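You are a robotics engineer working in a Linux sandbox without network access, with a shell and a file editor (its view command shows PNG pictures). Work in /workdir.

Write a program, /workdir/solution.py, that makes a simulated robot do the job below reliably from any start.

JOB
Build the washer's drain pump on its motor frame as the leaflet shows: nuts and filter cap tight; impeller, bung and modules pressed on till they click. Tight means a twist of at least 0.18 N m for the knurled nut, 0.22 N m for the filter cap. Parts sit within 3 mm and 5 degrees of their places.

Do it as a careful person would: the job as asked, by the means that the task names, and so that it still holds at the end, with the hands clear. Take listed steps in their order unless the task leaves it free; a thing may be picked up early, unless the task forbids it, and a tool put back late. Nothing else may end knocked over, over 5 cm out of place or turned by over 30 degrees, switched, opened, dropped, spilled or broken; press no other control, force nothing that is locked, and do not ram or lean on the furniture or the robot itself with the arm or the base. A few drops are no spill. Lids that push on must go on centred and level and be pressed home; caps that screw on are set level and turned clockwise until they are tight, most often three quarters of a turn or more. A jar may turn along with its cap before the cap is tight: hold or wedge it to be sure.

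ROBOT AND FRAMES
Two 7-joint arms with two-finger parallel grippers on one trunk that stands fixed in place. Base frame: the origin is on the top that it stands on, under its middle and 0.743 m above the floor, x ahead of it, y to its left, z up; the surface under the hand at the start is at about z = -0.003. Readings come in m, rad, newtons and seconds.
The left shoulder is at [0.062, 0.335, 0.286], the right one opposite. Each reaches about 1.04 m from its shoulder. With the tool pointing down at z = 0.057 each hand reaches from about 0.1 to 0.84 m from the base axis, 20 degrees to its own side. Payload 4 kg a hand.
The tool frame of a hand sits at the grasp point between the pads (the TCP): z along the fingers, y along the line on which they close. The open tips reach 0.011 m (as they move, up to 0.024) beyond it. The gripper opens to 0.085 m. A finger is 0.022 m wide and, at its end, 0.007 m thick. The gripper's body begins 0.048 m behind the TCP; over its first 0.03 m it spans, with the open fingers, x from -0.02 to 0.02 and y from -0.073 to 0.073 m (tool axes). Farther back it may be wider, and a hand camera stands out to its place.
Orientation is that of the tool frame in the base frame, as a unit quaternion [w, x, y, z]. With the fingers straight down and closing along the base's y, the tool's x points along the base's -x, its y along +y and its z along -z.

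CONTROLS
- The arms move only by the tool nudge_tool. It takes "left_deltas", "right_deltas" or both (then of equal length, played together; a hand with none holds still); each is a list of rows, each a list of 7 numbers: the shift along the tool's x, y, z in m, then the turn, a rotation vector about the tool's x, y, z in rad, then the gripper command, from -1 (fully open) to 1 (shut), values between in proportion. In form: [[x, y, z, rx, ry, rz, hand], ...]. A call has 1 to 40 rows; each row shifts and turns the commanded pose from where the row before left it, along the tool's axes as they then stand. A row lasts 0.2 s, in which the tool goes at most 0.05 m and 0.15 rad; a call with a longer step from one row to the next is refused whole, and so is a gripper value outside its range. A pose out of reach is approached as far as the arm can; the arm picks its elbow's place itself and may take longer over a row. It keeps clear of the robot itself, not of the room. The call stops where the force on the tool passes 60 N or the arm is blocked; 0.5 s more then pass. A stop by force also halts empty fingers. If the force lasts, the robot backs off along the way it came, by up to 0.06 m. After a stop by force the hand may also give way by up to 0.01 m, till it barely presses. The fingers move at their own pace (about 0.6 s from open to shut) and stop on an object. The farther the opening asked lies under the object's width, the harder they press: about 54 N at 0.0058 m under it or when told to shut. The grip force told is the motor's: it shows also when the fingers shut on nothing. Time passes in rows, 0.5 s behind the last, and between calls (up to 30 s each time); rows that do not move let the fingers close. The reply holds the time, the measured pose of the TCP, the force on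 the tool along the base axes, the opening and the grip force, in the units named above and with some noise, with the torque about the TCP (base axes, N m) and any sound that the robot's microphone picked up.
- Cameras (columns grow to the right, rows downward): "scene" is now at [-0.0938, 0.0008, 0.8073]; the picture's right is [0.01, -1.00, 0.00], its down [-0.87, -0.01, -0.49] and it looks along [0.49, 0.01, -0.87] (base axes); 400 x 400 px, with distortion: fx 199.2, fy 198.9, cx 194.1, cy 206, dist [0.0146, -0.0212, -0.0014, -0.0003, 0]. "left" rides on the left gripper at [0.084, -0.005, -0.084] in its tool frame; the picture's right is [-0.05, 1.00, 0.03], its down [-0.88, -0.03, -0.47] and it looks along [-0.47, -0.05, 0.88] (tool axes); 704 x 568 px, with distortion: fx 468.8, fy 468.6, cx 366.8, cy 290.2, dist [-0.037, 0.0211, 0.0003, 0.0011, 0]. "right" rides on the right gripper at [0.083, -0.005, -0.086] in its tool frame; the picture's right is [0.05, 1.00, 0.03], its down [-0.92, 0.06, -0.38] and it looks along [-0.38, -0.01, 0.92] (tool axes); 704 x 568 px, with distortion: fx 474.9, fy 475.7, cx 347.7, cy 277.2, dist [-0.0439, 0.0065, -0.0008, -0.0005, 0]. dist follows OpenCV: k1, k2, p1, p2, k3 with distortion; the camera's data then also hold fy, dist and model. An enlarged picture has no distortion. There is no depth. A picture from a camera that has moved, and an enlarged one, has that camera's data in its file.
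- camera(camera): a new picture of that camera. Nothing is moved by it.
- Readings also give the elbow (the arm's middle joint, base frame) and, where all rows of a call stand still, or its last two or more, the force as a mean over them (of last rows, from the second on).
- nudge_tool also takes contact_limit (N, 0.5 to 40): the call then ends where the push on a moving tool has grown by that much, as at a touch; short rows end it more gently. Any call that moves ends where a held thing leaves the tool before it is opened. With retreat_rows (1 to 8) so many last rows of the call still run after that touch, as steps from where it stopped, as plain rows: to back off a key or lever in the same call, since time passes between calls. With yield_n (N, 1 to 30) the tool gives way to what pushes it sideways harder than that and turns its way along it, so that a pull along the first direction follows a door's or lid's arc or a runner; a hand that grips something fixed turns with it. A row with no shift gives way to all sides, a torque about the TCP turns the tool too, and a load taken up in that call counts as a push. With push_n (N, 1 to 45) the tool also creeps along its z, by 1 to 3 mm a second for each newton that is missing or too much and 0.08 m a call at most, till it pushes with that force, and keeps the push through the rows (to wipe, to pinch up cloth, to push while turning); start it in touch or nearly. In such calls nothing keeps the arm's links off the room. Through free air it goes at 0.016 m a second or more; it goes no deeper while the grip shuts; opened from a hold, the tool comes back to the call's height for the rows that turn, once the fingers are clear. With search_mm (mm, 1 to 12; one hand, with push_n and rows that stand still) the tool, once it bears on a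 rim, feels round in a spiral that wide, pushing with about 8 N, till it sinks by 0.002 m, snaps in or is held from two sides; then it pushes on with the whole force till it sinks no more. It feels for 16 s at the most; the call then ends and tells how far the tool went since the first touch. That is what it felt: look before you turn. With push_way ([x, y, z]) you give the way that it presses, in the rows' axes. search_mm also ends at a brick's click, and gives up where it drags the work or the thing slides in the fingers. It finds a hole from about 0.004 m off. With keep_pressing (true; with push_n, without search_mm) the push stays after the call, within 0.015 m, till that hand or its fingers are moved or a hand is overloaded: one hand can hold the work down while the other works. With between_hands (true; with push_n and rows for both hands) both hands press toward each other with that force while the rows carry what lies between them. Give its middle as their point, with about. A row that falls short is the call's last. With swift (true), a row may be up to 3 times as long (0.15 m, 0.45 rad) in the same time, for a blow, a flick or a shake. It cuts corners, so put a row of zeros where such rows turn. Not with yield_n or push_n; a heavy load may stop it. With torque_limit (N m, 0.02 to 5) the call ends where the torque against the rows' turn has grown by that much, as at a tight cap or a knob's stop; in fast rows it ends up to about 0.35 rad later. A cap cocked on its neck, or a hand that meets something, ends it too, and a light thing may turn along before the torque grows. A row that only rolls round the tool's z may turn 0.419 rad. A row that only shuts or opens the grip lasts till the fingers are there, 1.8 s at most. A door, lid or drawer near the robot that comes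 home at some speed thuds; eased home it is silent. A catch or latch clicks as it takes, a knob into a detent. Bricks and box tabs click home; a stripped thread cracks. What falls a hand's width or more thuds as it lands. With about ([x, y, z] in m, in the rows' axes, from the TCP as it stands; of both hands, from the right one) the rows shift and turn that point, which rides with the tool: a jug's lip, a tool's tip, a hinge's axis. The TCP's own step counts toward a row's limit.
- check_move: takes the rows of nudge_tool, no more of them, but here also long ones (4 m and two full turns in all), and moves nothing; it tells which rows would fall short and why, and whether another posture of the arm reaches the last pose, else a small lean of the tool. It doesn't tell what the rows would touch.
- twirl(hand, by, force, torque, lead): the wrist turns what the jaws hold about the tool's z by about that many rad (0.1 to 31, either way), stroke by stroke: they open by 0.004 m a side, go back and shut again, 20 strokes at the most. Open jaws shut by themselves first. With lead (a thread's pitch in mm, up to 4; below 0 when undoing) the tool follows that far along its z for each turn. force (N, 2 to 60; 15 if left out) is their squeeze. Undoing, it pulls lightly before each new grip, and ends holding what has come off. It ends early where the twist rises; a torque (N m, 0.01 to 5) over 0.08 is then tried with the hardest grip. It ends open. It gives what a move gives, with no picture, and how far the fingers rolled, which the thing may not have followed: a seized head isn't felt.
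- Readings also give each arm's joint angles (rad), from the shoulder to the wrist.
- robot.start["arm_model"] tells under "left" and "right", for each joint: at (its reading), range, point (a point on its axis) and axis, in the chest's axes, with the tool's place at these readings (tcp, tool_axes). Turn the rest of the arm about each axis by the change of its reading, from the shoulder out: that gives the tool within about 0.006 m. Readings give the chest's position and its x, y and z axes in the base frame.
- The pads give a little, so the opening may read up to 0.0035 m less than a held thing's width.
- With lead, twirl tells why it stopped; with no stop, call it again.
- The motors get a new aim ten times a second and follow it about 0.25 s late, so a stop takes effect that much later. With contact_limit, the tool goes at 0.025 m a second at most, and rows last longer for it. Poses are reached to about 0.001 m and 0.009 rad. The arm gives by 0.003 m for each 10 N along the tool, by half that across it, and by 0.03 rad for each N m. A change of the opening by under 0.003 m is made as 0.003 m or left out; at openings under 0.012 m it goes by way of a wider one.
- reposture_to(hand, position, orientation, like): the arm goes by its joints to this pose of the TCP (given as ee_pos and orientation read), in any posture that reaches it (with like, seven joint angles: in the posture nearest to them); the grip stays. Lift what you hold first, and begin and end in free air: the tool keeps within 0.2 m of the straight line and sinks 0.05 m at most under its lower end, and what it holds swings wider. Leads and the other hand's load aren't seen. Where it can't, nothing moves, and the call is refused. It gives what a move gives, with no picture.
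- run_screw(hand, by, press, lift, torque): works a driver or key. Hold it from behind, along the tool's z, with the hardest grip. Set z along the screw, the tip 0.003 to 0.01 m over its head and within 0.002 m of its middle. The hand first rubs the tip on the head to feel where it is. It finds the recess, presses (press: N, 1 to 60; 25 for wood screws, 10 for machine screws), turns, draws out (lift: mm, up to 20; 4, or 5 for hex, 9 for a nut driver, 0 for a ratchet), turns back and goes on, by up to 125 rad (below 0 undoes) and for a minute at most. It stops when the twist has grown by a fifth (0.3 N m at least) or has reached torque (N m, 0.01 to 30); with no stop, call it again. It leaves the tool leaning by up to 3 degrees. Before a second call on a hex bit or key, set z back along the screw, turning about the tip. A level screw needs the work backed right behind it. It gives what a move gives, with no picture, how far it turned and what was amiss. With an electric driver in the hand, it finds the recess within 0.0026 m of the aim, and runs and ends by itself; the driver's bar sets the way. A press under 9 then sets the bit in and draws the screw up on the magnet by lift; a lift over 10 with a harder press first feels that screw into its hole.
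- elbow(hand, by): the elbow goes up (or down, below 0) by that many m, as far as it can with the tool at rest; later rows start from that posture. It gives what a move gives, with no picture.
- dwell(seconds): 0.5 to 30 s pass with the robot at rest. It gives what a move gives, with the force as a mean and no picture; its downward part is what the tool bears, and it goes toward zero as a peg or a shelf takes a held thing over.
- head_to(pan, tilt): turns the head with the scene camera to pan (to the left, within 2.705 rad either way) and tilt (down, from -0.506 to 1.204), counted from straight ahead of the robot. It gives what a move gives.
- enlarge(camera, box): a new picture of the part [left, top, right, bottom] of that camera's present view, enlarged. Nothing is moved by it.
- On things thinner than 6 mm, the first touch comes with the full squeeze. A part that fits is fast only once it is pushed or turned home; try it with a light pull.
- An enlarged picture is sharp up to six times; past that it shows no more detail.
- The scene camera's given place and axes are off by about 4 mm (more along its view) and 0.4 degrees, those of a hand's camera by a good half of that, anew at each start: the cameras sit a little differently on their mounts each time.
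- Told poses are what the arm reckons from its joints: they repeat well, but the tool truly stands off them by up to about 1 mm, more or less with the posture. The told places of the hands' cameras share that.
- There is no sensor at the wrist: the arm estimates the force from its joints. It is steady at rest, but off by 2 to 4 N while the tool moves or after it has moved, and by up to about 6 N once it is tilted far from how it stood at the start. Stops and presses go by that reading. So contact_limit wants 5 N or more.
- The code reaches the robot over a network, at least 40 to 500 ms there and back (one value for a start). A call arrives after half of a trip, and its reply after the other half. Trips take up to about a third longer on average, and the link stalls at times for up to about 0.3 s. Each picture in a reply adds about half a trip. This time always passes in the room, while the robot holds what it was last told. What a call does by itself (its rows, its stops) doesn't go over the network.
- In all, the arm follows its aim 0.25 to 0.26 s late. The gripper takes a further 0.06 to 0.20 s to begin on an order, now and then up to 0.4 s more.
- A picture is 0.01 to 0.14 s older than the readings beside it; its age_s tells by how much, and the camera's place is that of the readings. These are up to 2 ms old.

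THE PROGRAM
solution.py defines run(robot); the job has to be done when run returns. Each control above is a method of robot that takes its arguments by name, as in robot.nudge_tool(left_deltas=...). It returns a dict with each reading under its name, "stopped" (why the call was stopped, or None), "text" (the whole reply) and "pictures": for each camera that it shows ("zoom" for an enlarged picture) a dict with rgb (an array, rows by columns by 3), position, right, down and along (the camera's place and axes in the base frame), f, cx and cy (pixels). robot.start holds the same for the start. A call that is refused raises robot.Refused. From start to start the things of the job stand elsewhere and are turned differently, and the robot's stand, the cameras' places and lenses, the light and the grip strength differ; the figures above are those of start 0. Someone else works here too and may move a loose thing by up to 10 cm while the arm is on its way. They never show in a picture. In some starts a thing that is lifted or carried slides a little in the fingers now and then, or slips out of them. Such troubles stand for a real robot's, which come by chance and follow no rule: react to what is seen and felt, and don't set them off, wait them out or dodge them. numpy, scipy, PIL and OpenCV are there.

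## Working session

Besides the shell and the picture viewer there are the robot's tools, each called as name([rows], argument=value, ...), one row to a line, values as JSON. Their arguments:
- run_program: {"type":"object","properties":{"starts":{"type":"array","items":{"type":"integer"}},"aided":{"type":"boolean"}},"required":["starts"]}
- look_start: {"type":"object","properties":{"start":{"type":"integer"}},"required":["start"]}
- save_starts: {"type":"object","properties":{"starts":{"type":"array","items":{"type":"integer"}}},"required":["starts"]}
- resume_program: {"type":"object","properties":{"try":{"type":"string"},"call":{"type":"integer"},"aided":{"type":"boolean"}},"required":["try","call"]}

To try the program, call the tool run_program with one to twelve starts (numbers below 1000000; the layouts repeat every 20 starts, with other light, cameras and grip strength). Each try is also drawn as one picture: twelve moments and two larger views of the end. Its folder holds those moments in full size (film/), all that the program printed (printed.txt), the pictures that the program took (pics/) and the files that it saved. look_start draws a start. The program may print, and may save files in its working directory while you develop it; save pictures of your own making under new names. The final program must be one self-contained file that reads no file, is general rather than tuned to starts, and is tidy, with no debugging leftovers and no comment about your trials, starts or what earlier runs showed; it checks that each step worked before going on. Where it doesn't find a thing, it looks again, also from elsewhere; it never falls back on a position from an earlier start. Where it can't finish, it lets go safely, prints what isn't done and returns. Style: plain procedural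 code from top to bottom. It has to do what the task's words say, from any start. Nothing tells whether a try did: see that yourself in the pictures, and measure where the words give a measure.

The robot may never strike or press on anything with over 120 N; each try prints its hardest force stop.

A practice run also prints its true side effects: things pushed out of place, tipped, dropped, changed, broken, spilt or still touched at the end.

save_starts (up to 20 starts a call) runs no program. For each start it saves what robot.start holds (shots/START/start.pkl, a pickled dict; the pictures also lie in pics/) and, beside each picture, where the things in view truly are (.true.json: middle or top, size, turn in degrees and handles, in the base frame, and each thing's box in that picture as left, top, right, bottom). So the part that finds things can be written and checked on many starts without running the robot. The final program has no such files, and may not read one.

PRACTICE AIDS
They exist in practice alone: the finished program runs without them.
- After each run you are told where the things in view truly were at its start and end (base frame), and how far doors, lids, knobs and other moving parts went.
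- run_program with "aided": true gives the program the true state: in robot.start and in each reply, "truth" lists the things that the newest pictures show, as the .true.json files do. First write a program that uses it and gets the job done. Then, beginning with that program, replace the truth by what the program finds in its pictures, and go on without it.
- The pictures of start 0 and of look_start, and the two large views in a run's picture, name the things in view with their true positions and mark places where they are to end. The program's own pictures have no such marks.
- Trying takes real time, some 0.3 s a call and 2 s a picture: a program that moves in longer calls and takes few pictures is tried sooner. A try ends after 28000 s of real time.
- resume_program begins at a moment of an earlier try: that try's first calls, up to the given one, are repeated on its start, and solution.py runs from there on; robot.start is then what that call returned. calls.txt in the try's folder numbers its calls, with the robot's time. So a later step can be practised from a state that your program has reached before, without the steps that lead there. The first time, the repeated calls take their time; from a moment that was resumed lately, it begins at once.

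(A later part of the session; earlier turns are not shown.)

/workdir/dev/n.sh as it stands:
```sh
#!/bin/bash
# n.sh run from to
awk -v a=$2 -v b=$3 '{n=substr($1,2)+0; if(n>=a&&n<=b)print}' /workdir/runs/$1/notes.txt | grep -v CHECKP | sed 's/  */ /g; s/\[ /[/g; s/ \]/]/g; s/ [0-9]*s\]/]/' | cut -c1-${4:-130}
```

```bash
cd /workdir && ./final && dev/n.sh 047_start56 515 830 170; echo; dev/n.sh 047_start51 355 380 170; echo; dev/n.sh 047_start118 195 216 170
```

```text
[515] kept 0.68/0.74
[518] @@@@ DROP housing [0.46 0.05 0.18] thud
[519] !!!! TROUBLE dropped on purpose
[520] kept 0.13/0.74
[520] slip 0.20 0.18 [0.22 -0.14 8.43] [1.46 -2.5 0.03] gap 8.12
[522] !!!! TROUBLE the housing slipped out of the fingers
[536] seems housing [460.03 -5.57 25.13] 0.87 up -1.0
[550] pic examined housing 4 [('0.89', 'up -0.99', '0'), ('0.44', 'up -1.00', '-0')]
[550] other nut [1.62 0.73 0.] 0.56
[550] == plan housing right 0.02 lean 26 halfway
[554] sight housing right 0.60 [1.14 -4.21 0.] [0.05 0.01 2.87]
[556] blocked at [-9.68 -7.11 24.52]
[557] !!!! TROUBLE the fingers met something on the way to the housing
[557] == plan housing right 0.03 lean 14 halfway
[562] sight housing right 0.24 [11.04 9.95 0.02] [0.04 -0. 1.56]
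[562] !!!! TROUBLE the housing is not where it was
[575] seems housing [267.48 -262.48 41.29] 0.53 up 1.0
[586] pic examined housing 3 [('0.55', 'up -0.45', '0'), ('0.35', 'up 1.00', '-0')]
[586] seems housing [476.97 123.55 23.67] 0.46 up 1.0
[600] pic examined housing 4 [('0.42', 'up -1.00', '-0'), ('0.40', 'up -0.25', '100')]
[600] seems housing [257.41 -288.34 22.65] 0.46 up 1.0
[614] pic examined housing 3 [('0.33', 'up 1.00', '-0'), ('0.27', 'up -0.45', '-0')]
[629] seems housing [399.66 156.57 22.66] 0.56 up -1.0
[641] pic examined housing 4 [('0.46', 'up -0.45', '-0'), ('0.36', 'up 1.00', '-0')]
[641] seems housing [506.49 49.08 28.48] 0.51 up -0.4
[653] pic examined housing 4 [('0.54', 'up -1.00', '-0'), ('0.40', 'up 1.00', '-0')]
[653] seems housing [457.44 168.96 28.48] 0.48 up -0.4
[665] pic examined housing 4 [('0.68', 'up -1.00', '-0'), ('0.62', 'up -0.56', '0')]
[665] !!!! TROUBLE the housing lies where neither hand gets at it
[677] seems housing [502.17 37.22 28.47] 0.58 up -0.5
[689] pic examined housing 4 [('0.55', 'up -1.00', '-0'), ('0.40', 'up -0.56', '0')]
[689] seems housing [505.34 70.52 28.48] 0.54 up -0.5
[701] pic examined housing 4 [('0.59', 'up -1.00', '-0'), ('0.45', 'up 1.00', '-0')]
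[701] other bung [-2.6 -11.58 7.73] 0.81
[701] == plan housing right 1.89 lean 10 halfway
[707] sight housing right 0.53 [7.64 -11.72 -0.02] [0.01 -0.05 0.08]
[709] blocked at [-2.69 -0.91 18.35]
[710] !!!! TROUBLE the fingers met something on the way to the housing
[710] == plan housing left 1.01 lean 10 halfway
[717] sight housing left 0.42 [0.46 -5.79 -0.01] [-0.01 0.01 -0.77]
[717] !!!! TROUBLE the housing is not where it was
[730] seems housing [466.56 9.59 30.27] 0.54 up -0.6
[742] pic examined housing 4 [('0.45', 'up -1.00', '-0'), ('0.39', 'up -1.00', '-0')]
[742] seems housing [458.05 130.89 30.26] 0.50 up -0.6
[742] seems housing [498.19 128.38 22.65] 0.41 up -1.0
[754] pic examined housing 4 [('0.43', 'up 0.06', '7'), ('0.41', 'up -0.45', '-0')]
[766] seems housing [400.32 156.36 22.65] 0.57 up -1.0
[766] seems housing [465.16 11.74 22.65] 0.44 up 1.0
[766] seems housing [451.13 166.54 52.5] 0.41 up -0.6
[802] seems housing [577.45 -313.02 22.65] 0.50 up -1.0
[814] pic examined housing 3 [('0.72', 'up -1.00', '-0'), ('0.62', 'up -1.00', '0')]
[814] other nut [0.15 0.01 0.] 0.51
[814] other bung [2.82 11.51 -7.73] 0.80
[814] !!!! TROUBLE the housing lies where neither hand gets at it
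[824] seems housing [465.62 7.5 33.07] 0.80 up -0.7

[356] lowered [0.16 0.26 -0.15] [-0.6 0.4 6.3] False None
[357] kept 0.93/0.95
[357] end [0.16 0.26 -0.15]
[361] frame 0.83 [-0.15 0.41 0.16]
[362] pic seat coil 0.93 [0.47 0.08 -0.74] 0.42
[374] pic examined plate 3 [('0.67', 'up -1.00', '2'), ('0.59', 'up -1.00', '19')]
[374] collar 0.09
[374] !!!! TROUBLE the plate lies where neither hand gets at it

[195] hidden 0.13
[197] kept 0.93/0.79
[198] frame 0.80 [-0.14 0.12 0.02]
[201] lowered [-0.51 -0.05 24.62] [-2.4 -0.3 0.4] True None
[202] push 12 {'search_mm': 3} [-2. -1.4 -1.9] [454.6 128.3 66.] ['the right tool went since the first touch: [0.0008, -0.0055, -0.0016]']
[202] searched [0.29 -5.75 23.02] tilt 0.9 [-0.03 -5.91 22.94]
[204] hidden 0.40
[206] hidden 0.48
[207] frame 0.81 [-0.12 0.13 -0.12]
[210] lowered [0.13 -0.78 24.76] [-2.3 -2.7 1.] True None
[211] push 12 {'search_mm': 3} [-1.7 -0.3 -1.4] [452.2 128.8 66.7] ['the right tool went since the first touch: [-0.0022, -0.0049, -0.0013]']
[211] searched [-2.17 -5.28 23.86] tilt 0.5 [-2.31 -5.45 23.76]
[213] hidden 0.34
[214] !!!! TROUBLE the rotor does not go on
[215] hidden 0.47
```

```bash
cd /workdir && ls -la && wc solution.py && ./final tmp/check_final.py && cmp solution.py tmp/check_final.py && echo same && python3 -m py_compile solution.py && echo compiled
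```

```text
total 160
drwxr-xr-x  10 agent agent   4096 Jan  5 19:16 .
drwxr-xr-x  22 root  root    4096 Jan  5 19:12 ..
drwxr-xr-x   2 agent agent   4096 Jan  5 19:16 __pycache__
drwxr-xr-x   2 agent agent   4096 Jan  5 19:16 dev
-rwxr-xr-x   1 agent agent    185 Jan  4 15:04 ex
-rwxr-xr-x   1 agent agent    785 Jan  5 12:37 final
-rwxr-xr-x   1 agent agent    239 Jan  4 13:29 mk
drwxr-xr-x   2 agent agent   4096 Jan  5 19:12 pics
-rwxr-xr-x   1 agent agent    194 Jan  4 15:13 res
drwxr-xr-x 178 agent agent   4096 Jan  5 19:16 runs
drwxr-xr-x  42 agent agent   4096 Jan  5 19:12 shots
-rw-r--r--   1 agent agent 105910 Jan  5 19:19 solution.py
drwxr-xr-x   2 agent agent   4096 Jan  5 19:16 src
drwxr-xr-x   3 agent agent   4096 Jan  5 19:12 start0
drwxr-xr-x   7 agent agent   4096 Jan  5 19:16 tmp
  2085  13813 105910 solution.py
same
compiled
```

run_program(starts=[121,122,124,126,127,128,129,130,131,132,133,138])

```text
start 121: the program ran to its end; ended at 1572 s after 715 calls; force stops 0; side effects: none; picture: runs/048_start121/film.png
truly, at the start (base frame, m): magnet rotor middle [0.215, -0.096, 0.022], turned -88.0 degrees; copper coil middle [0.717, -0.303, 0.005], turned 85.0 degrees; copper coil middle [0.409, 0.209, 0.005], turned 84.0 degrees; bearing plate middle [0.426, 0.344, 0.014], turned -88.0 degrees; shaft seal middle [0.302, 0.122, -0.003], turned -171.0 degrees; housing gasket middle [0.268, 0.35, -0.005]; pump housing middle [0.553, -0.228, 0.021], turned -91.0 degrees; rubber buffer middle [0.339, -0.111, -0.004], turned -176.0 degrees; rubber buffer middle [0.386, 0.038, -0.004], turned -23.0 degrees; lint filter middle [0.457, -0.358, 0.013], turned 115.0 degrees; impeller middle [0.483, 0.159, -0.001], turned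 136.0 degrees; knurled nut middle [0.473, -0.294, -0.001], turned -116.0 degrees; knurled nut middle [0.239, -0.174, -0.001], turned -133.0 degrees; filter cap middle [0.37, -0.032, 0.012], turned 61.0 degrees; drain bung middle [0.309, 0.193, 0.001], turned -63.0 degrees; cut-out module middle [0.244, 0.167, -0.001], turned -96.0 degrees
truly, at the end (base frame, m): copper coil middle [0.503, 0.035, 0.028], turned -178.0 degrees; copper coil middle [0.506, -0.021, 0.028], turned 2.0 degrees; bearing plate middle [0.504, 0.006, 0.055], turned -88.0 degrees; shaft seal middle [0.504, 0.007, 0.059], turned 153.0 degrees; housing gasket middle [0.503, 0.006, 0.055]; pump housing middle [0.504, 0.007, 0.089], turned -88.0 degrees; rubber buffer middle [0.503, 0.068, 0.07], turned -162.0 degrees; rubber buffer middle [0.507, -0.056, 0.07], turned -19.0 degrees; impeller middle [0.504, 0.007, 0.072], turned -178.0 degrees; knurled nut middle [0.502, 0.069, 0.081], turned -100.0 degrees; filter cap middle [0.505, 0.007, 0.126], turned 135.0 degrees; drain bung middle [0.462, 0.006, 0.087], turned 151.0 degrees; cut-out module middle [0.451, 0.042, 0.024], turned 93.0 degrees; drain hose pack middle [0.34, 0.536, 0.022], turned -89.0 degrees; drive belt pack middle [0.385, -0.549, 0.022], turned -91.0 degrees
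All parts are fitted.

start 122: the program ran to its end; ended at 1629 s after 680 calls; force stops 0; side effects: none; picture: runs/048_start122/film.png
truly, at the start (base frame, m): magnet rotor middle [0.355, -0.176, 0.029], turned -24.0 degrees; copper coil middle [0.233, 0.324, 0.011], turned -47.0 degrees; copper coil middle [0.294, 0.254, 0.011], turned 158.0 degrees; bearing plate middle [0.418, 0.385, 0.015], turned 79.0 degrees; housing gasket middle [0.091, 0.163, 0.001]; pump housing middle [0.462, -0.152, 0.028], turned -91.0 degrees; rubber buffer middle [0.327, 0.109, 0.002], turned -53.0 degrees; rubber buffer middle [0.366, -0.308, 0.002], turned 133.0 degrees; lint filter middle [0.645, 0.282, 0.019], turned -77.0 degrees; knurled nut middle [0.355, -0.089, 0.005], turned -11.0 degrees; knurled nut middle [0.166, 0.223, 0.005], turned 154.0 degrees; filter cap middle [0.503, -0.307, 0.018], turned -119.0 degrees; drain bung middle [0.338, 0.029, 0.006], turned 66.0 degrees; cut-out module middle [0.496, -0.249, 0.005], turned -175.0 degrees; capacitor module middle [0.181, -0.305, 0.005], turned 141.0 degrees; leaflet middle [0.668, 0.02, 0.123], turned -89.0 degrees
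truly, at the end (base frame, m): copper coil middle [0.444, 0.097, 0.035], turned 1.0 degrees; copper coil middle [0.445, 0.038, 0.035], turned -178.0 degrees; bearing plate middle [0.444, 0.068, 0.063], turned 91.0 degrees; housing gasket middle [0.442, 0.068, 0.063]; pump housing middle [0.444, 0.068, 0.098], turned -89.0 degrees; rubber buffer middle [0.443, 0.132, 0.078], turned -47.0 degrees; lint filter middle [0.445, 0.068, 0.118], turned -161.0 degrees; knurled nut middle [0.446, 0.003, 0.09], turned 144.0 degrees; knurled nut middle [0.443, 0.132, 0.09], turned -18.0 degrees; filter cap middle [0.444, 0.068, 0.137], turned 133.0 degrees; drain bung middle [0.4, 0.067, 0.096], turned -11.0 degrees; cut-out module middle [0.389, 0.105, 0.03], turned 91.0 degrees; capacitor module middle [0.391, 0.027, 0.03], turned 91.0 degrees; drain hose pack middle [0.25, 0.594, 0.029], turned -88.0 degrees; drive belt pack middle [0.318, -0.453, 0.029], turned -114.0 degrees; door seal pack middle [0.518, 0.597, 0.038], turned -106.0 degrees
All parts are fitted.

start 124: the program ran to its end; ended at 1777 s after 780 calls; force stops 0; side effects: none; picture: runs/048_start124/film.png
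truly, at the start (base frame, m): magnet rotor middle [0.278, 0.111, 0.029], turned -164.0 degrees; copper coil middle [0.368, 0.129, 0.012], turned 176.0 degrees; copper coil middle [0.318, -0.187, 0.012], turned 154.0 degrees; bearing plate middle [0.272, 0.349, 0.008], turned 67.0 degrees; shaft seal middle [0.494, 0.302, 0.004], turned -51.0 degrees; housing gasket middle [0.186, 0.327, 0.002]; pump housing middle [0.415, -0.088, 0.028], turned 164.0 degrees; rubber buffer middle [0.34, 0.278, 0.003], turned -111.0 degrees; lint filter middle [0.422, 0.227, 0.02], turned -55.0 degrees; impeller middle [0.422, 0.311, 0.005], turned 168.0 degrees; knurled nut middle [0.194, -0.003, 0.006], turned -25.0 degrees; knurled nut middle [0.156, -0.263, 0.006], turned 55.0 degrees; filter cap middle [0.459, -0.298, 0.018], turned 150.0 degrees; cut-out module middle [0.347, 0.072, 0.006], turned -180.0 degrees; capacitor module middle [0.315, 0.143, 0.006], turned -1.0 degrees; leaflet middle [0.663, 0.065, 0.125], turned -91.0 degrees
truly, at the end (base frame, m): magnet rotor middle [0.471, 0.089, 0.051], turned -145.0 degrees; copper coil middle [0.475, 0.118, 0.034], turned 174.0 degrees; copper coil middle [0.468, 0.061, 0.034], turned 84.0 degrees; bearing plate middle [0.471, 0.089, 0.061], turned 84.0 degrees; shaft seal middle [0.472, 0.089, 0.064], turned -23.0 degrees; housing gasket middle [0.473, 0.088, 0.062]; pump housing middle [0.472, 0.088, 0.096], turned -96.0 degrees; rubber buffer middle [0.478, 0.15, 0.076], turned -113.0 degrees; lint filter middle [0.471, 0.088, 0.115], turned -77.0 degrees; impeller middle [0.471, 0.089, 0.079], turned 174.0 degrees; knurled nut middle [0.465, 0.027, 0.088], turned -58.0 degrees; knurled nut middle [0.478, 0.151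, 0.088], turned -16.0 degrees; filter cap middle [0.472, 0.088, 0.133], turned 37.0 degrees; drain bung middle [0.43, 0.093, 0.094], turned -146.0 degrees; cut-out module middle [0.424, 0.132, 0.03], turned 84.0 degrees; capacitor module middle [0.416, 0.057, 0.03], turned 84.0 degrees
All parts are fitted.

start 126: the program ran to its end; ended at 1553 s after 702 calls; force stops 0; side effects: none; picture: runs/048_start126/film.png
truly, at the start (base frame, m): magnet rotor middle [0.419, 0.307, 0.028], turned -91.0 degrees; copper coil middle [0.56, -0.021, 0.011], turned 114.0 degrees; copper coil middle [0.268, 0.148, 0.011], turned -18.0 degrees; bearing plate middle [0.336, 0.395, 0.007], turned -25.0 degrees; shaft seal middle [0.514, -0.189, 0.003], turned -1.0 degrees; housing gasket middle [0.258, -0.009, 0.001]; pump housing middle [0.609, -0.368, 0.027], turned 86.0 degrees; lint filter middle [0.404, -0.256, 0.019], turned 97.0 degrees; impeller middle [0.394, -0.159, 0.004], turned 90.0 degrees; knurled nut middle [0.31, -0.11, 0.005], turned 35.0 degrees; knurled nut middle [0.338, -0.054, 0.005], turned 137.0 degrees; filter cap middle [0.262, -0.329, 0.017], turned -170.0 degrees; cut-out module middle [0.404, 0.139, 0.005], turned 132.0 degrees; capacitor module middle [0.464, -0.395, 0.005], turned -109.0 degrees; ribbed rest middle [0.505, 0.304, 0.003], turned -86.0 degrees; leaflet middle [0.701, -0.022, 0.137], turned -94.0 degrees
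truly, at the end (base frame, m): magnet rotor middle [0.482, -0.007, 0.05], turned -133.0 degrees; copper coil middle [0.48, -0.036, 0.033], turned 86.0 degrees; copper coil middle [0.484, 0.021, 0.033], turned -4.0 degrees; bearing plate middle [0.482, -0.007, 0.06], turned 86.0 degrees; shaft seal middle [0.481, -0.007, 0.063], turned 66.0 degrees; housing gasket middle [0.481, -0.006, 0.061]; pump housing middle [0.482, -0.007, 0.094], turned -94.0 degrees; impeller middle [0.482, -0.007, 0.078], turned 176.0 degrees; knurled nut middle [0.486, 0.055, 0.086], turned 4.0 degrees; knurled nut middle [0.478, -0.069, 0.086], turned 53.0 degrees; filter cap middle [0.483, -0.007, 0.132], turned -95.0 degrees; drain bung middle [0.44, -0.004, 0.093], turned -109.0 degrees; cut-out module middle [0.433, 0.034, 0.029], turned 86.0 degrees; capacitor module middle [0.428, -0.041, 0.029], turned 86.0 degrees; drive belt pack middle [0.314, -0.521, 0.027], turned -86.0 degrees; drain hose pack middle [0.4, 0.544, 0.027], turned -92.0 degrees
All parts are fitted.

start 127: the program ran to its end; ended at 2471 s after 1121 calls; force stops 0; side effects: none; picture: runs/048_start127/film.png
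truly, at the start (base frame, m): magnet rotor middle [0.321, 0.195, 0.025], turned 8.0 degrees; copper coil middle [0.506, 0.121, 0.008], turned -60.0 degrees; copper coil middle [0.429, -0.369, 0.008], turned -100.0 degrees; bearing plate middle [0.362, 0.352, 0.005], turned 26.0 degrees; shaft seal middle [0.654, 0.31, 0.001], turned -82.0 degrees; housing gasket middle [0.149, 0.238, -0.001]; pump housing middle [0.485, -0.252, 0.024], turned -77.0 degrees; rubber buffer middle [0.391, -0.263, 0.0], turned 103.0 degrees; rubber buffer middle [0.663, -0.322, 0.0], turned -100.0 degrees; lint filter middle [0.197, 0.162, 0.016], turned 88.0 degrees; impeller middle [0.473, 0.148, 0.002], turned -12.0 degrees; knurled nut middle [0.298, -0.236, 0.002], turned 97.0 degrees; knurled nut middle [0.234, -0.326, 0.002], turned 77.0 degrees; filter cap middle [0.549, -0.411, 0.015], turned -93.0 degrees; cut-out module middle [0.573, -0.082, 0.002], turned -58.0 degrees; capacitor module middle [0.556, 0.097, 0.002], turned -79.0 degrees
truly, at the end (base frame, m): magnet rotor middle [0.493, -0.015, 0.048], turned 15.0 degrees; copper coil middle [0.497, -0.043, 0.031], turned -83.0 degrees; copper coil middle [0.49, 0.013, 0.031], turned -83.0 degrees; bearing plate middle [0.493, -0.015, 0.057], turned 96.0 degrees; shaft seal middle [0.493, -0.016, 0.061], turned -142.0 degrees; housing gasket middle [0.491, -0.015, 0.058]; pump housing middle [0.493, -0.015, 0.091], turned -83.0 degrees; impeller middle [0.493, -0.015, 0.075], turned -83.0 degrees; knurled nut middle [0.486, 0.046, 0.083], turned 28.0 degrees; knurled nut middle [0.5, -0.076, 0.083], turned 24.0 degrees; filter cap middle [0.494, -0.015, 0.128], turned 121.0 degrees; drain bung middle [0.452, -0.02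, 0.09], turned 157.0 degrees; cut-out module middle [0.438, 0.016, 0.027], turned 97.0 degrees; capacitor module middle [0.446, -0.058, 0.027], turned 97.0 degrees; drive belt pack middle [0.428, -0.56, 0.101], turned -65.0 degrees; drain hose pack middle [0.316, 0.495, 0.025], turned -69.0 degrees
All parts are fitted.

start 128: the program ran to its end; ended at 1842 s after 787 calls; force stops 0; side effects: none; picture: runs/048_start128/film.png
truly, at the start (base frame, m): magnet rotor middle [0.446, 0.127, 0.024], turned 25.0 degrees; copper coil middle [0.429, -0.217, 0.007], turned -11.0 degrees; copper coil middle [0.304, -0.229, 0.007], turned -56.0 degrees; bearing plate middle [0.485, 0.287, 0.014], turned 29.0 degrees; shaft seal middle [0.411, -0.496, -0.001], turned -164.0 degrees; housing gasket middle [0.275, 0.013, -0.003]; pump housing middle [0.489, -0.388, 0.023], turned -162.0 degrees; lint filter middle [0.292, -0.353, 0.015], turned -56.0 degrees; impeller middle [0.297, -0.51, 0.0], turned -114.0 degrees; knurled nut middle [0.3, -0.074, 0.0], turned 60.0 degrees; knurled nut middle [0.375, -0.154, 0.0], turned -62.0 degrees; filter cap middle [0.379, 0.014, 0.014], turned 30.0 degrees; drain bung middle [0.279, -0.175, 0.002], turned 97.0 degrees; cut-out module middle [0.368, -0.393, 0.0], turned 82.0 degrees; capacitor module middle [0.573, -0.151, 0.0], turned 174.0 degrees; leaflet middle [0.703, -0.089, 0.124], turned -84.0 degrees
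truly, at the end (base frame, m): magnet rotor middle [0.492, -0.086, 0.047], turned -21.0 degrees; copper coil middle [0.49, -0.057, 0.03], turned 6.0 degrees; copper coil middle [0.495, -0.116, 0.03], turned 6.0 degrees; bearing plate middle [0.493, -0.087, 0.057], turned 96.0 degrees; housing gasket middle [0.493, -0.085, 0.058]; pump housing middle [0.493, -0.086, 0.093], turned -84.0 degrees; lint filter middle [0.493, -0.087, 0.112], turned -18.0 degrees; knurled nut middle [0.499, -0.15, 0.084], turned 74.0 degrees; knurled nut middle [0.486, -0.023, 0.084], turned 4.0 degrees; filter cap middle [0.493, -0.086, 0.131], turned -150.0 degrees; drain bung middle [0.45, -0.09, 0.091], turned -17.0 degrees; cut-out module middle [0.435, -0.053, 0.025], turned 96.0 degrees; capacitor module middle [0.443, -0.13, 0.025], turned 96.0 degrees; drive belt pack middle [0.434, -0.612, 0.023], turned -71.0 degrees; drain hose pack middle [0.332, 0.414, 0.023], turned -76.0 degrees; wall bracket pack middle [0.276, 0.851, 0.023], turned -85.0 degrees
All parts are fitted.

start 129: the program ran to its end; ended at 1829 s after 783 calls; force stops 0; side effects: none; picture: runs/048_start129/film.png
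truly, at the start (base frame, m): magnet rotor middle [0.243, 0.104, 0.02], turned 21.0 degrees; copper coil middle [0.356, -0.103, 0.004], turned -34.0 degrees; copper coil middle [0.246, -0.319, 0.004], turned -78.0 degrees; bearing plate middle [0.471, 0.427, 0.009], turned -18.0 degrees; shaft seal middle [0.321, -0.026, -0.004], turned -102.0 degrees; housing gasket middle [0.35, 0.287, -0.006]; pump housing middle [0.563, -0.27, 0.019], turned 152.0 degrees; rubber buffer middle [0.346, 0.086, -0.005], turned 2.0 degrees; rubber buffer middle [0.346, 0.043, -0.005], turned 17.0 degrees; lint filter middle [0.514, 0.259, 0.012], turned 171.0 degrees; impeller middle [0.386, 0.042, -0.003], turned -142.0 degrees; knurled nut middle [0.387, 0.192, -0.002], turned 66.0 degrees; knurled nut middle [0.429, 0.335, -0.002], turned 99.0 degrees; filter cap middle [0.273, 0.32, 0.01], turned 125.0 degrees; cut-out module middle [0.45, -0.053, -0.002], turned -102.0 degrees; capacitor module middle [0.47, -0.095, -0.002], turned -18.0 degrees
truly, at the end (base frame, m): copper coil middle [0.476, 0.086, 0.026], turned -5.0 degrees; copper coil middle [0.471, 0.03, 0.026], turned -95.0 degrees; bearing plate middle [0.473, 0.057, 0.053], turned -95.0 degrees; housing gasket middle [0.475, 0.056, 0.053]; pump housing middle [0.473, 0.058, 0.087], turned -95.0 degrees; rubber buffer middle [0.478, 0.119, 0.067], turned 10.0 degrees; lint filter middle [0.474, 0.058, 0.106], turned 153.0 degrees; knurled nut middle [0.468, -0.004, 0.079], turned -5.0 degrees; knurled nut middle [0.479, 0.119, 0.079], turned 6.0 degrees; filter cap middle [0.473, 0.058, 0.123], turned 54.0 degrees; drain bung middle [0.431, 0.062, 0.085], turned 158.0 degrees; drain hose pack middle [0.373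, 0.599, 0.022], turned -84.0 degrees; drive belt pack middle [0.269, -0.452, 0.022], turned -103.0 degrees
All parts are fitted.

start 130: the program ran to its end; ended at 2100 s after 836 calls; force stops 0; side effects: none; picture: runs/048_start130/film.png
truly, at the start (base frame, m): magnet rotor middle [0.387, 0.141, 0.028], turned -27.0 degrees; copper coil middle [0.553, 0.187, 0.011], turned -104.0 degrees; copper coil middle [0.348, 0.017, 0.011], turned 52.0 degrees; bearing plate middle [0.228, 0.22, 0.012], turned 129.0 degrees; shaft seal middle [0.442, 0.201, 0.002], turned 28.0 degrees; housing gasket middle [0.324, 0.083, 0.0]; pump housing middle [0.565, -0.196, 0.027], turned -79.0 degrees; rubber buffer middle [0.325, -0.161, 0.001], turned 106.0 degrees; lint filter middle [0.484, -0.318, 0.019], turned -92.0 degrees; impeller middle [0.263, -0.353, 0.004], turned 67.0 degrees; knurled nut middle [0.405, -0.107, 0.004], turned 169.0 degrees; knurled nut middle [0.379, -0.226, 0.004], turned 114.0 degrees; filter cap middle [0.553, -0.316, 0.017], turned -110.0 degrees; drain bung middle [0.414, -0.15, 0.006], turned 58.0 degrees; cut-out module middle [0.225, -0.125, 0.004], turned -29.0 degrees; capacitor module middle [0.417, -0.187, 0.004], turned 84.0 degrees
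truly, at the end (base frame, m): magnet rotor middle [0.502, 0.025, 0.052], turned -61.0 degrees; copper coil middle [0.498, 0.053, 0.034], turned 96.0 degrees; copper coil middle [0.506, -0.005, 0.034], turned 7.0 degrees; bearing plate middle [0.502, 0.025, 0.062], turned 97.0 degrees; shaft seal middle [0.501, 0.025, 0.065], turned 10.0 degrees; housing gasket middle [0.502, 0.023, 0.063]; pump housing middle [0.503, 0.025, 0.098], turned -83.0 degrees; knurled nut middle [0.509, -0.04, 0.09], turned -178.0 degrees; knurled nut middle [0.494, 0.089, 0.09], turned 130.0 degrees; filter cap middle [0.503, 0.025, 0.137], turned -83.0 degrees; drain bung middle [0.459, 0.02, 0.096], turned -116.0 degrees; cut-out module middle [0.444, 0.057, 0.029], turned 97.0 degrees; capacitor module middle [0.453, -0.021, 0.029], turned 97.0 degrees; drain hose pack middle [0.293, 0.493, 0.028], turned -132.0 degrees; drive belt pack middle [0.426, -0.503, 0.028], turned -95.0 degrees; door seal pack middle [0.572, 0.537, 0.043], turned -143.0 degrees
All parts are fitted.

start 131: the program ran to its end; ended at 1628 s after 790 calls; force stops 0; side effects: none; picture: runs/048_start131/film.png
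truly, at the start (base frame, m): magnet rotor middle [0.444, -0.009, 0.029], turned -173.0 degrees; copper coil middle [0.306, 0.369, 0.011], turned 153.0 degrees; copper coil middle [0.347, -0.105, 0.011], turned -177.0 degrees; bearing plate middle [0.245, 0.198, 0.008], turned 166.0 degrees; shaft seal middle [0.495, -0.227, 0.003], turned 43.0 degrees; housing gasket middle [0.212, 0.45, 0.001]; pump housing middle [0.542, -0.063, 0.028], turned 21.0 degrees; rubber buffer middle [0.453, -0.151, 0.002], turned -92.0 degrees; rubber buffer middle [0.291, -0.062, 0.002], turned -80.0 degrees; lint filter middle [0.189, 0.08, 0.02], turned -84.0 degrees; impeller middle [0.325, 0.054, 0.005], turned -168.0 degrees; knurled nut middle [0.511, -0.284, 0.005], turned 130.0 degrees; knurled nut middle [0.542, 0.04, 0.005], turned -175.0 degrees; filter cap middle [0.606, -0.183, 0.018], turned 55.0 degrees; cut-out module middle [0.465, 0.357, 0.005], turned -54.0 degrees; capacitor module middle [0.353, 0.415, 0.005], turned -57.0 degrees
truly, at the end (base frame, m): magnet rotor middle [0.451, 0.141, 0.052], turned -146.0 degrees; copper coil middle [0.455, 0.111, 0.035], turned 97.0 degrees; bearing plate middle [0.452, 0.141, 0.063], turned 97.0 degrees; housing gasket middle [0.452, 0.14, 0.064]; pump housing middle [0.452, 0.141, 0.098], turned -83.0 degrees; impeller middle [0.451, 0.141, 0.081], turned -83.0 degrees; knurled nut middle [0.459, 0.076, 0.09], turned 160.0 degrees; filter cap middle [0.452, 0.141, 0.137], turned 70.0 degrees; drain bung middle [0.409, 0.136, 0.097], turned 142.0 degrees; cut-out module middle [0.394, 0.173, 0.03], turned 96.0 degrees; capacitor module middle [0.403, 0.095, 0.03], turned 97.0 degrees; drain hose pack middle [0.257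, 0.658, 0.027], turned -86.0 degrees; drive belt pack middle [0.363, -0.394, 0.027], turned -78.0 degrees; door seal pack middle [0.52, 0.638, 0.044], turned -85.0 degrees; ribbed rest middle [0.486, 0.442, 0.004], turned -108.0 degrees
All parts are fitted.

start 132: the program ran to its end; ended at 2080 s after 793 calls; force stops 0; side effects: none; picture: runs/048_start132/film.png
truly, at the start (base frame, m): magnet rotor middle [0.283, -0.22, 0.029], turned 10.0 degrees; copper coil middle [0.227, -0.075, 0.011], turned 74.0 degrees; copper coil middle [0.346, 0.003, 0.011], turned 64.0 degrees; bearing plate middle [0.325, 0.392, 0.008], turned 89.0 degrees; shaft seal middle [0.314, -0.164, 0.003], turned -57.0 degrees; housing gasket middle [0.54, 0.383, 0.001]; pump housing middle [0.519, -0.157, 0.028], turned -102.0 degrees; rubber buffer middle [0.359, -0.074, 0.002], turned -148.0 degrees; rubber buffer middle [0.34, 0.204, 0.002], turned 133.0 degrees; lint filter middle [0.434, -0.373, 0.019], turned -100.0 degrees; impeller middle [0.334, 0.132, 0.004], turned 73.0 degrees; knurled nut middle [0.39, -0.354, 0.005], turned -85.0 degrees; knurled nut middle [0.22, 0.098, 0.005], turned 109.0 degrees; filter cap middle [0.395, 0.191, 0.018], turned -176.0 degrees; drain bung middle [0.565, -0.373, 0.006], turned -2.0 degrees; cut-out module middle [0.651, -0.179, 0.005], turned 74.0 degrees
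truly, at the end (base frame, m): copper coil middle [0.468, 0.002, 0.035], turned 95.0 degrees; copper coil middle [0.464, 0.061, 0.035], turned 95.0 degrees; bearing plate middle [0.466, 0.031, 0.063], turned 95.0 degrees; shaft seal middle [0.466, 0.031, 0.066], turned -49.0 degrees; housing gasket middle [0.467, 0.033, 0.064]; pump housing middle [0.467, 0.032, 0.099], turned -85.0 degrees; rubber buffer middle [0.472, -0.033, 0.079], turned -141.0 degrees; rubber buffer middle [0.46, 0.097, 0.079], turned -161.0 degrees; impeller middle [0.466, 0.032, 0.081], turned 5.0 degrees; knurled nut middle [0.46, 0.097, 0.09], turned -62.0 degrees; filter cap middle [0.467, 0.032, 0.138], turned 109.0 degrees; drain bung middle [0.422, 0.028, 0.097], turned 48.0 degrees; cut-out module middle [0.408, 0.067, 0.03], turned 95.0 degrees; drain hose pack middle [0.281, 0.567, 0.028], turned -85.0 degrees; drive belt pack middle [0.411, -0.504, 0.075], turned -96.0 degrees; door seal pack middle [0.572, 0.563, 0.042], turned -114.0 degrees
All parts are fitted.

start 133: the program ran to its end; ended at 1622 s after 742 calls; force stops 0; side effects: none; picture: runs/048_start133/film.png
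truly, at the start (base frame, m): magnet rotor middle [0.583, 0.395, 0.023], turned 163.0 degrees; copper coil middle [0.389, -0.17, 0.006], turned -44.0 degrees; copper coil middle [0.343, 0.173, 0.006], turned 5.0 degrees; bearing plate middle [0.327, 0.507, 0.003], turned -71.0 degrees; shaft seal middle [0.575, -0.262, -0.002], turned 69.0 degrees; housing gasket middle [0.461, 0.351, -0.004]; pump housing middle [0.616, -0.153, 0.022], turned 164.0 degrees; rubber buffer middle [0.377, 0.35, -0.003], turned -51.0 degrees; lint filter middle [0.508, -0.017, 0.014], turned -48.0 degrees; knurled nut middle [0.312, -0.064, 0.0], turned -9.0 degrees; knurled nut middle [0.391, 0.123, 0.0], turned 124.0 degrees; filter cap middle [0.308, -0.193, 0.013], turned -176.0 degrees; drain bung middle [0.446, 0.542, 0.001], turned -168.0 degrees; cut-out module middle [0.193, -0.145, 0.0], turned -46.0 degrees; capacitor module middle [0.402, -0.113, 0.0], turned -77.0 degrees; ribbed rest middle [0.513, 0.494, -0.001], turned -90.0 degrees
truly, at the end (base frame, m): magnet rotor middle [0.486, 0.151, 0.046], turned 25.0 degrees; copper coil middle [0.487, 0.123, 0.029], turned 2.0 degrees; copper coil middle [0.486, 0.18, 0.029], turned -88.0 degrees; bearing plate middle [0.487, 0.151, 0.056], turned -89.0 degrees; housing gasket middle [0.487, 0.152, 0.057]; pump housing middle [0.487, 0.152, 0.091], turned -88.0 degrees; rubber buffer middle [0.488, 0.088, 0.072], turned -104.0 degrees; filter cap middle [0.487, 0.152, 0.129], turned -168.0 degrees; drain bung middle [0.444, 0.15, 0.09], turned 14.0 degrees; capacitor module middle [0.435, 0.111, 0.025], turned 92.0 degrees; drain hose pack middle [0.316, 0.689, 0.022], turned -95.0 degrees; drive belt pack middle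 [0.372, -0.388, 0.022], turned -76.0 degrees; ribbed rest middle [0.513, 0.494, -0.001], turned -90.0 degrees
All parts are fitted.

start 138: the program ran to its end; ended at 1594 s after 756 calls; force stops 0; side effects: none; picture: runs/048_start138/film.png
truly, at the start (base frame, m): 
truly, at the end (base frame, m): 
All parts are fitted.
```

```bash
cd /workdir && ls runs/048_start138 runs/048_start138/film | head -40; cat runs/048_start138/printed.txt; tail -30 runs/048_start138/calls.txt | cut -c1-250
```

```text
runs/048_start138:
calls.txt
film
film.png
pics
printed.txt
solution.py

runs/048_start138/film:
00_0s.png
01_39s.png
02_104s.png
03_142s.png
04_235s.png
05_341s.png
06_481s.png
07_670s.png
08_1011s.png
09_1188s.png
10_1390s.png
11_1594s.png
All parts are fitted.
727 1545.3 s nudge_tool
728 1546.3 s nudge_tool
729 1546.4 s enlarge
730 1548.4 s nudge_tool
731 1548.5 s enlarge
732 1549.7 s nudge_tool
733 1549.8 s check_move
734 1558.5 s nudge_tool
735 1560.1 s nudge_tool
736 1561.6 s nudge_tool
737 1561.7 s enlarge
738 1562.0 s enlarge
739 1563.2 s nudge_tool
740 1564.2 s nudge_tool
741 1565.6 s nudge_tool
742 1574.7 s nudge_tool
743 1575.7 s nudge_tool
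744 1575.8 s enlarge
745 1577.8 s nudge_tool
746 1579.6 s nudge_tool
747 1581.4 s nudge_tool
748 1583.2 s nudge_tool
749 1584.2 s nudge_tool
750 1585.6 s nudge_tool
751 1588.2 s nudge_tool
752 1588.3 s enlarge
753 1588.6 s enlarge
754 1589.9 s nudge_tool
755 1590.0 s check_move
756 1593.8 s nudge_tool
```

View /workdir/runs/048_start138/film.png

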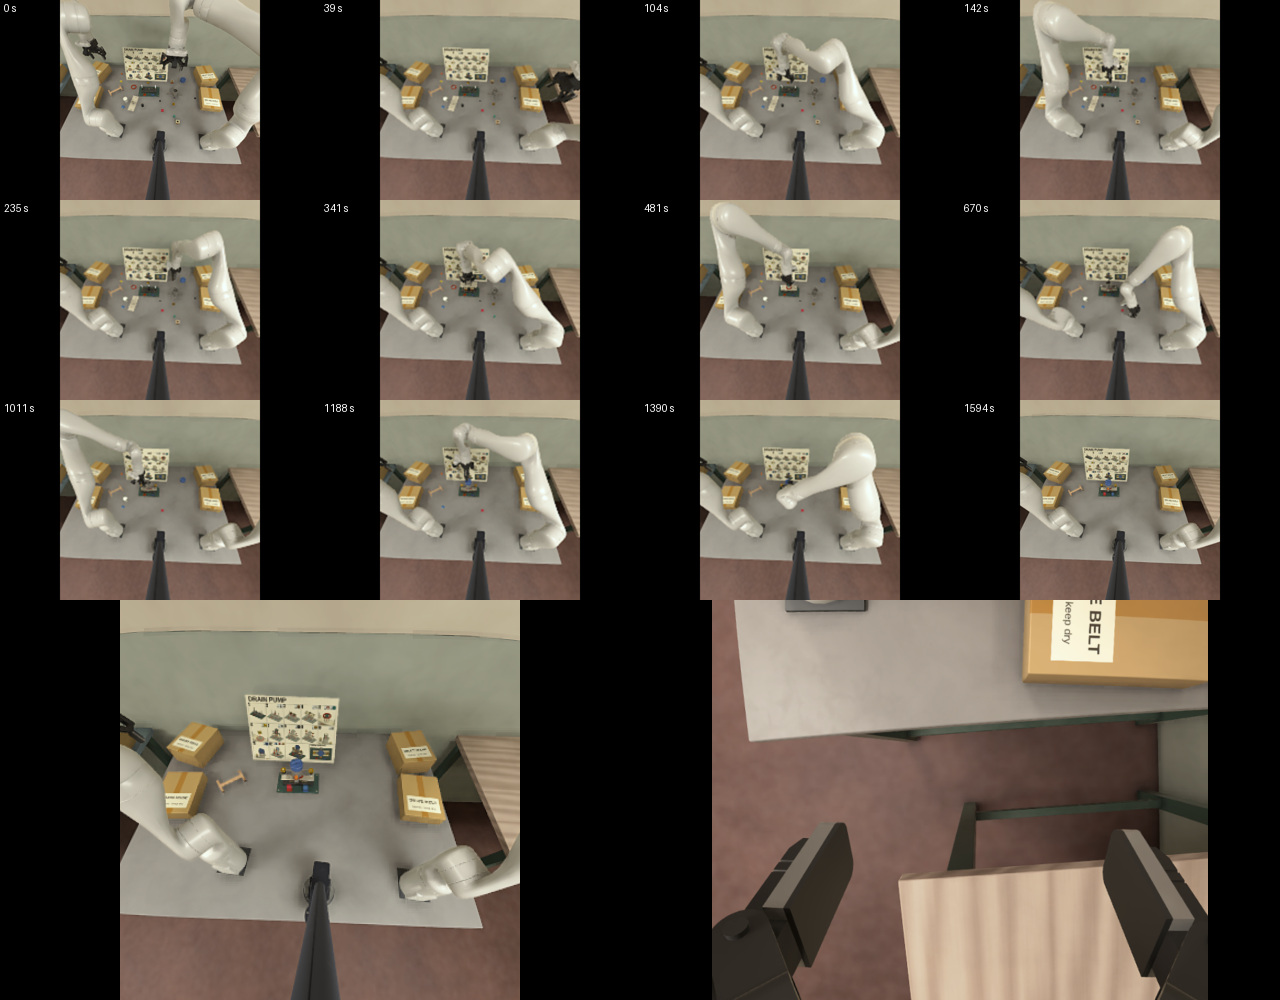

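```bash
cd /workdir && ls runs/048_start138/pics | tail -14; for s in 121 122 124 126 127 128 129 130 131 132 133 138; do echo "$s: $(ls runs/048_start$s/pics | grep -c png) pics; twirls $(grep -c twirl runs/048_start$s/calls.txt); $(cat runs/048_start$s/printed.txt)"; done; cmp solution.py runs/048_start138/solution.py && echo same
```

```text
783_zoom.json
783_zoom.png
785_zoom.json
785_zoom.png
791_zoom.json
791_zoom.png
792_zoom.json
792_zoom.png
798_zoom.json
798_zoom.png
806_zoom.json
806_zoom.png
807_zoom.json
807_zoom.png
121: 191 pics; twirls 9; All parts are fitted.
122: 183 pics; twirls 8; All parts are fitted.
124: 204 pics; twirls 10; All parts are fitted.
126: 191 pics; twirls 7; All parts are fitted.
127: 297 pics; twirls 8; All parts are fitted.
128: 211 pics; twirls 9; All parts are fitted.
129: 207 pics; twirls 8; All parts are fitted.
130: 222 pics; twirls 7; All parts are fitted.
131: 212 pics; twirls 7; All parts are fitted.
132: 210 pics; twirls 7; All parts are fitted.
133: 201 pics; twirls 8; All parts are fitted.
138: 199 pics; twirls 7; All parts are fitted.
same
```

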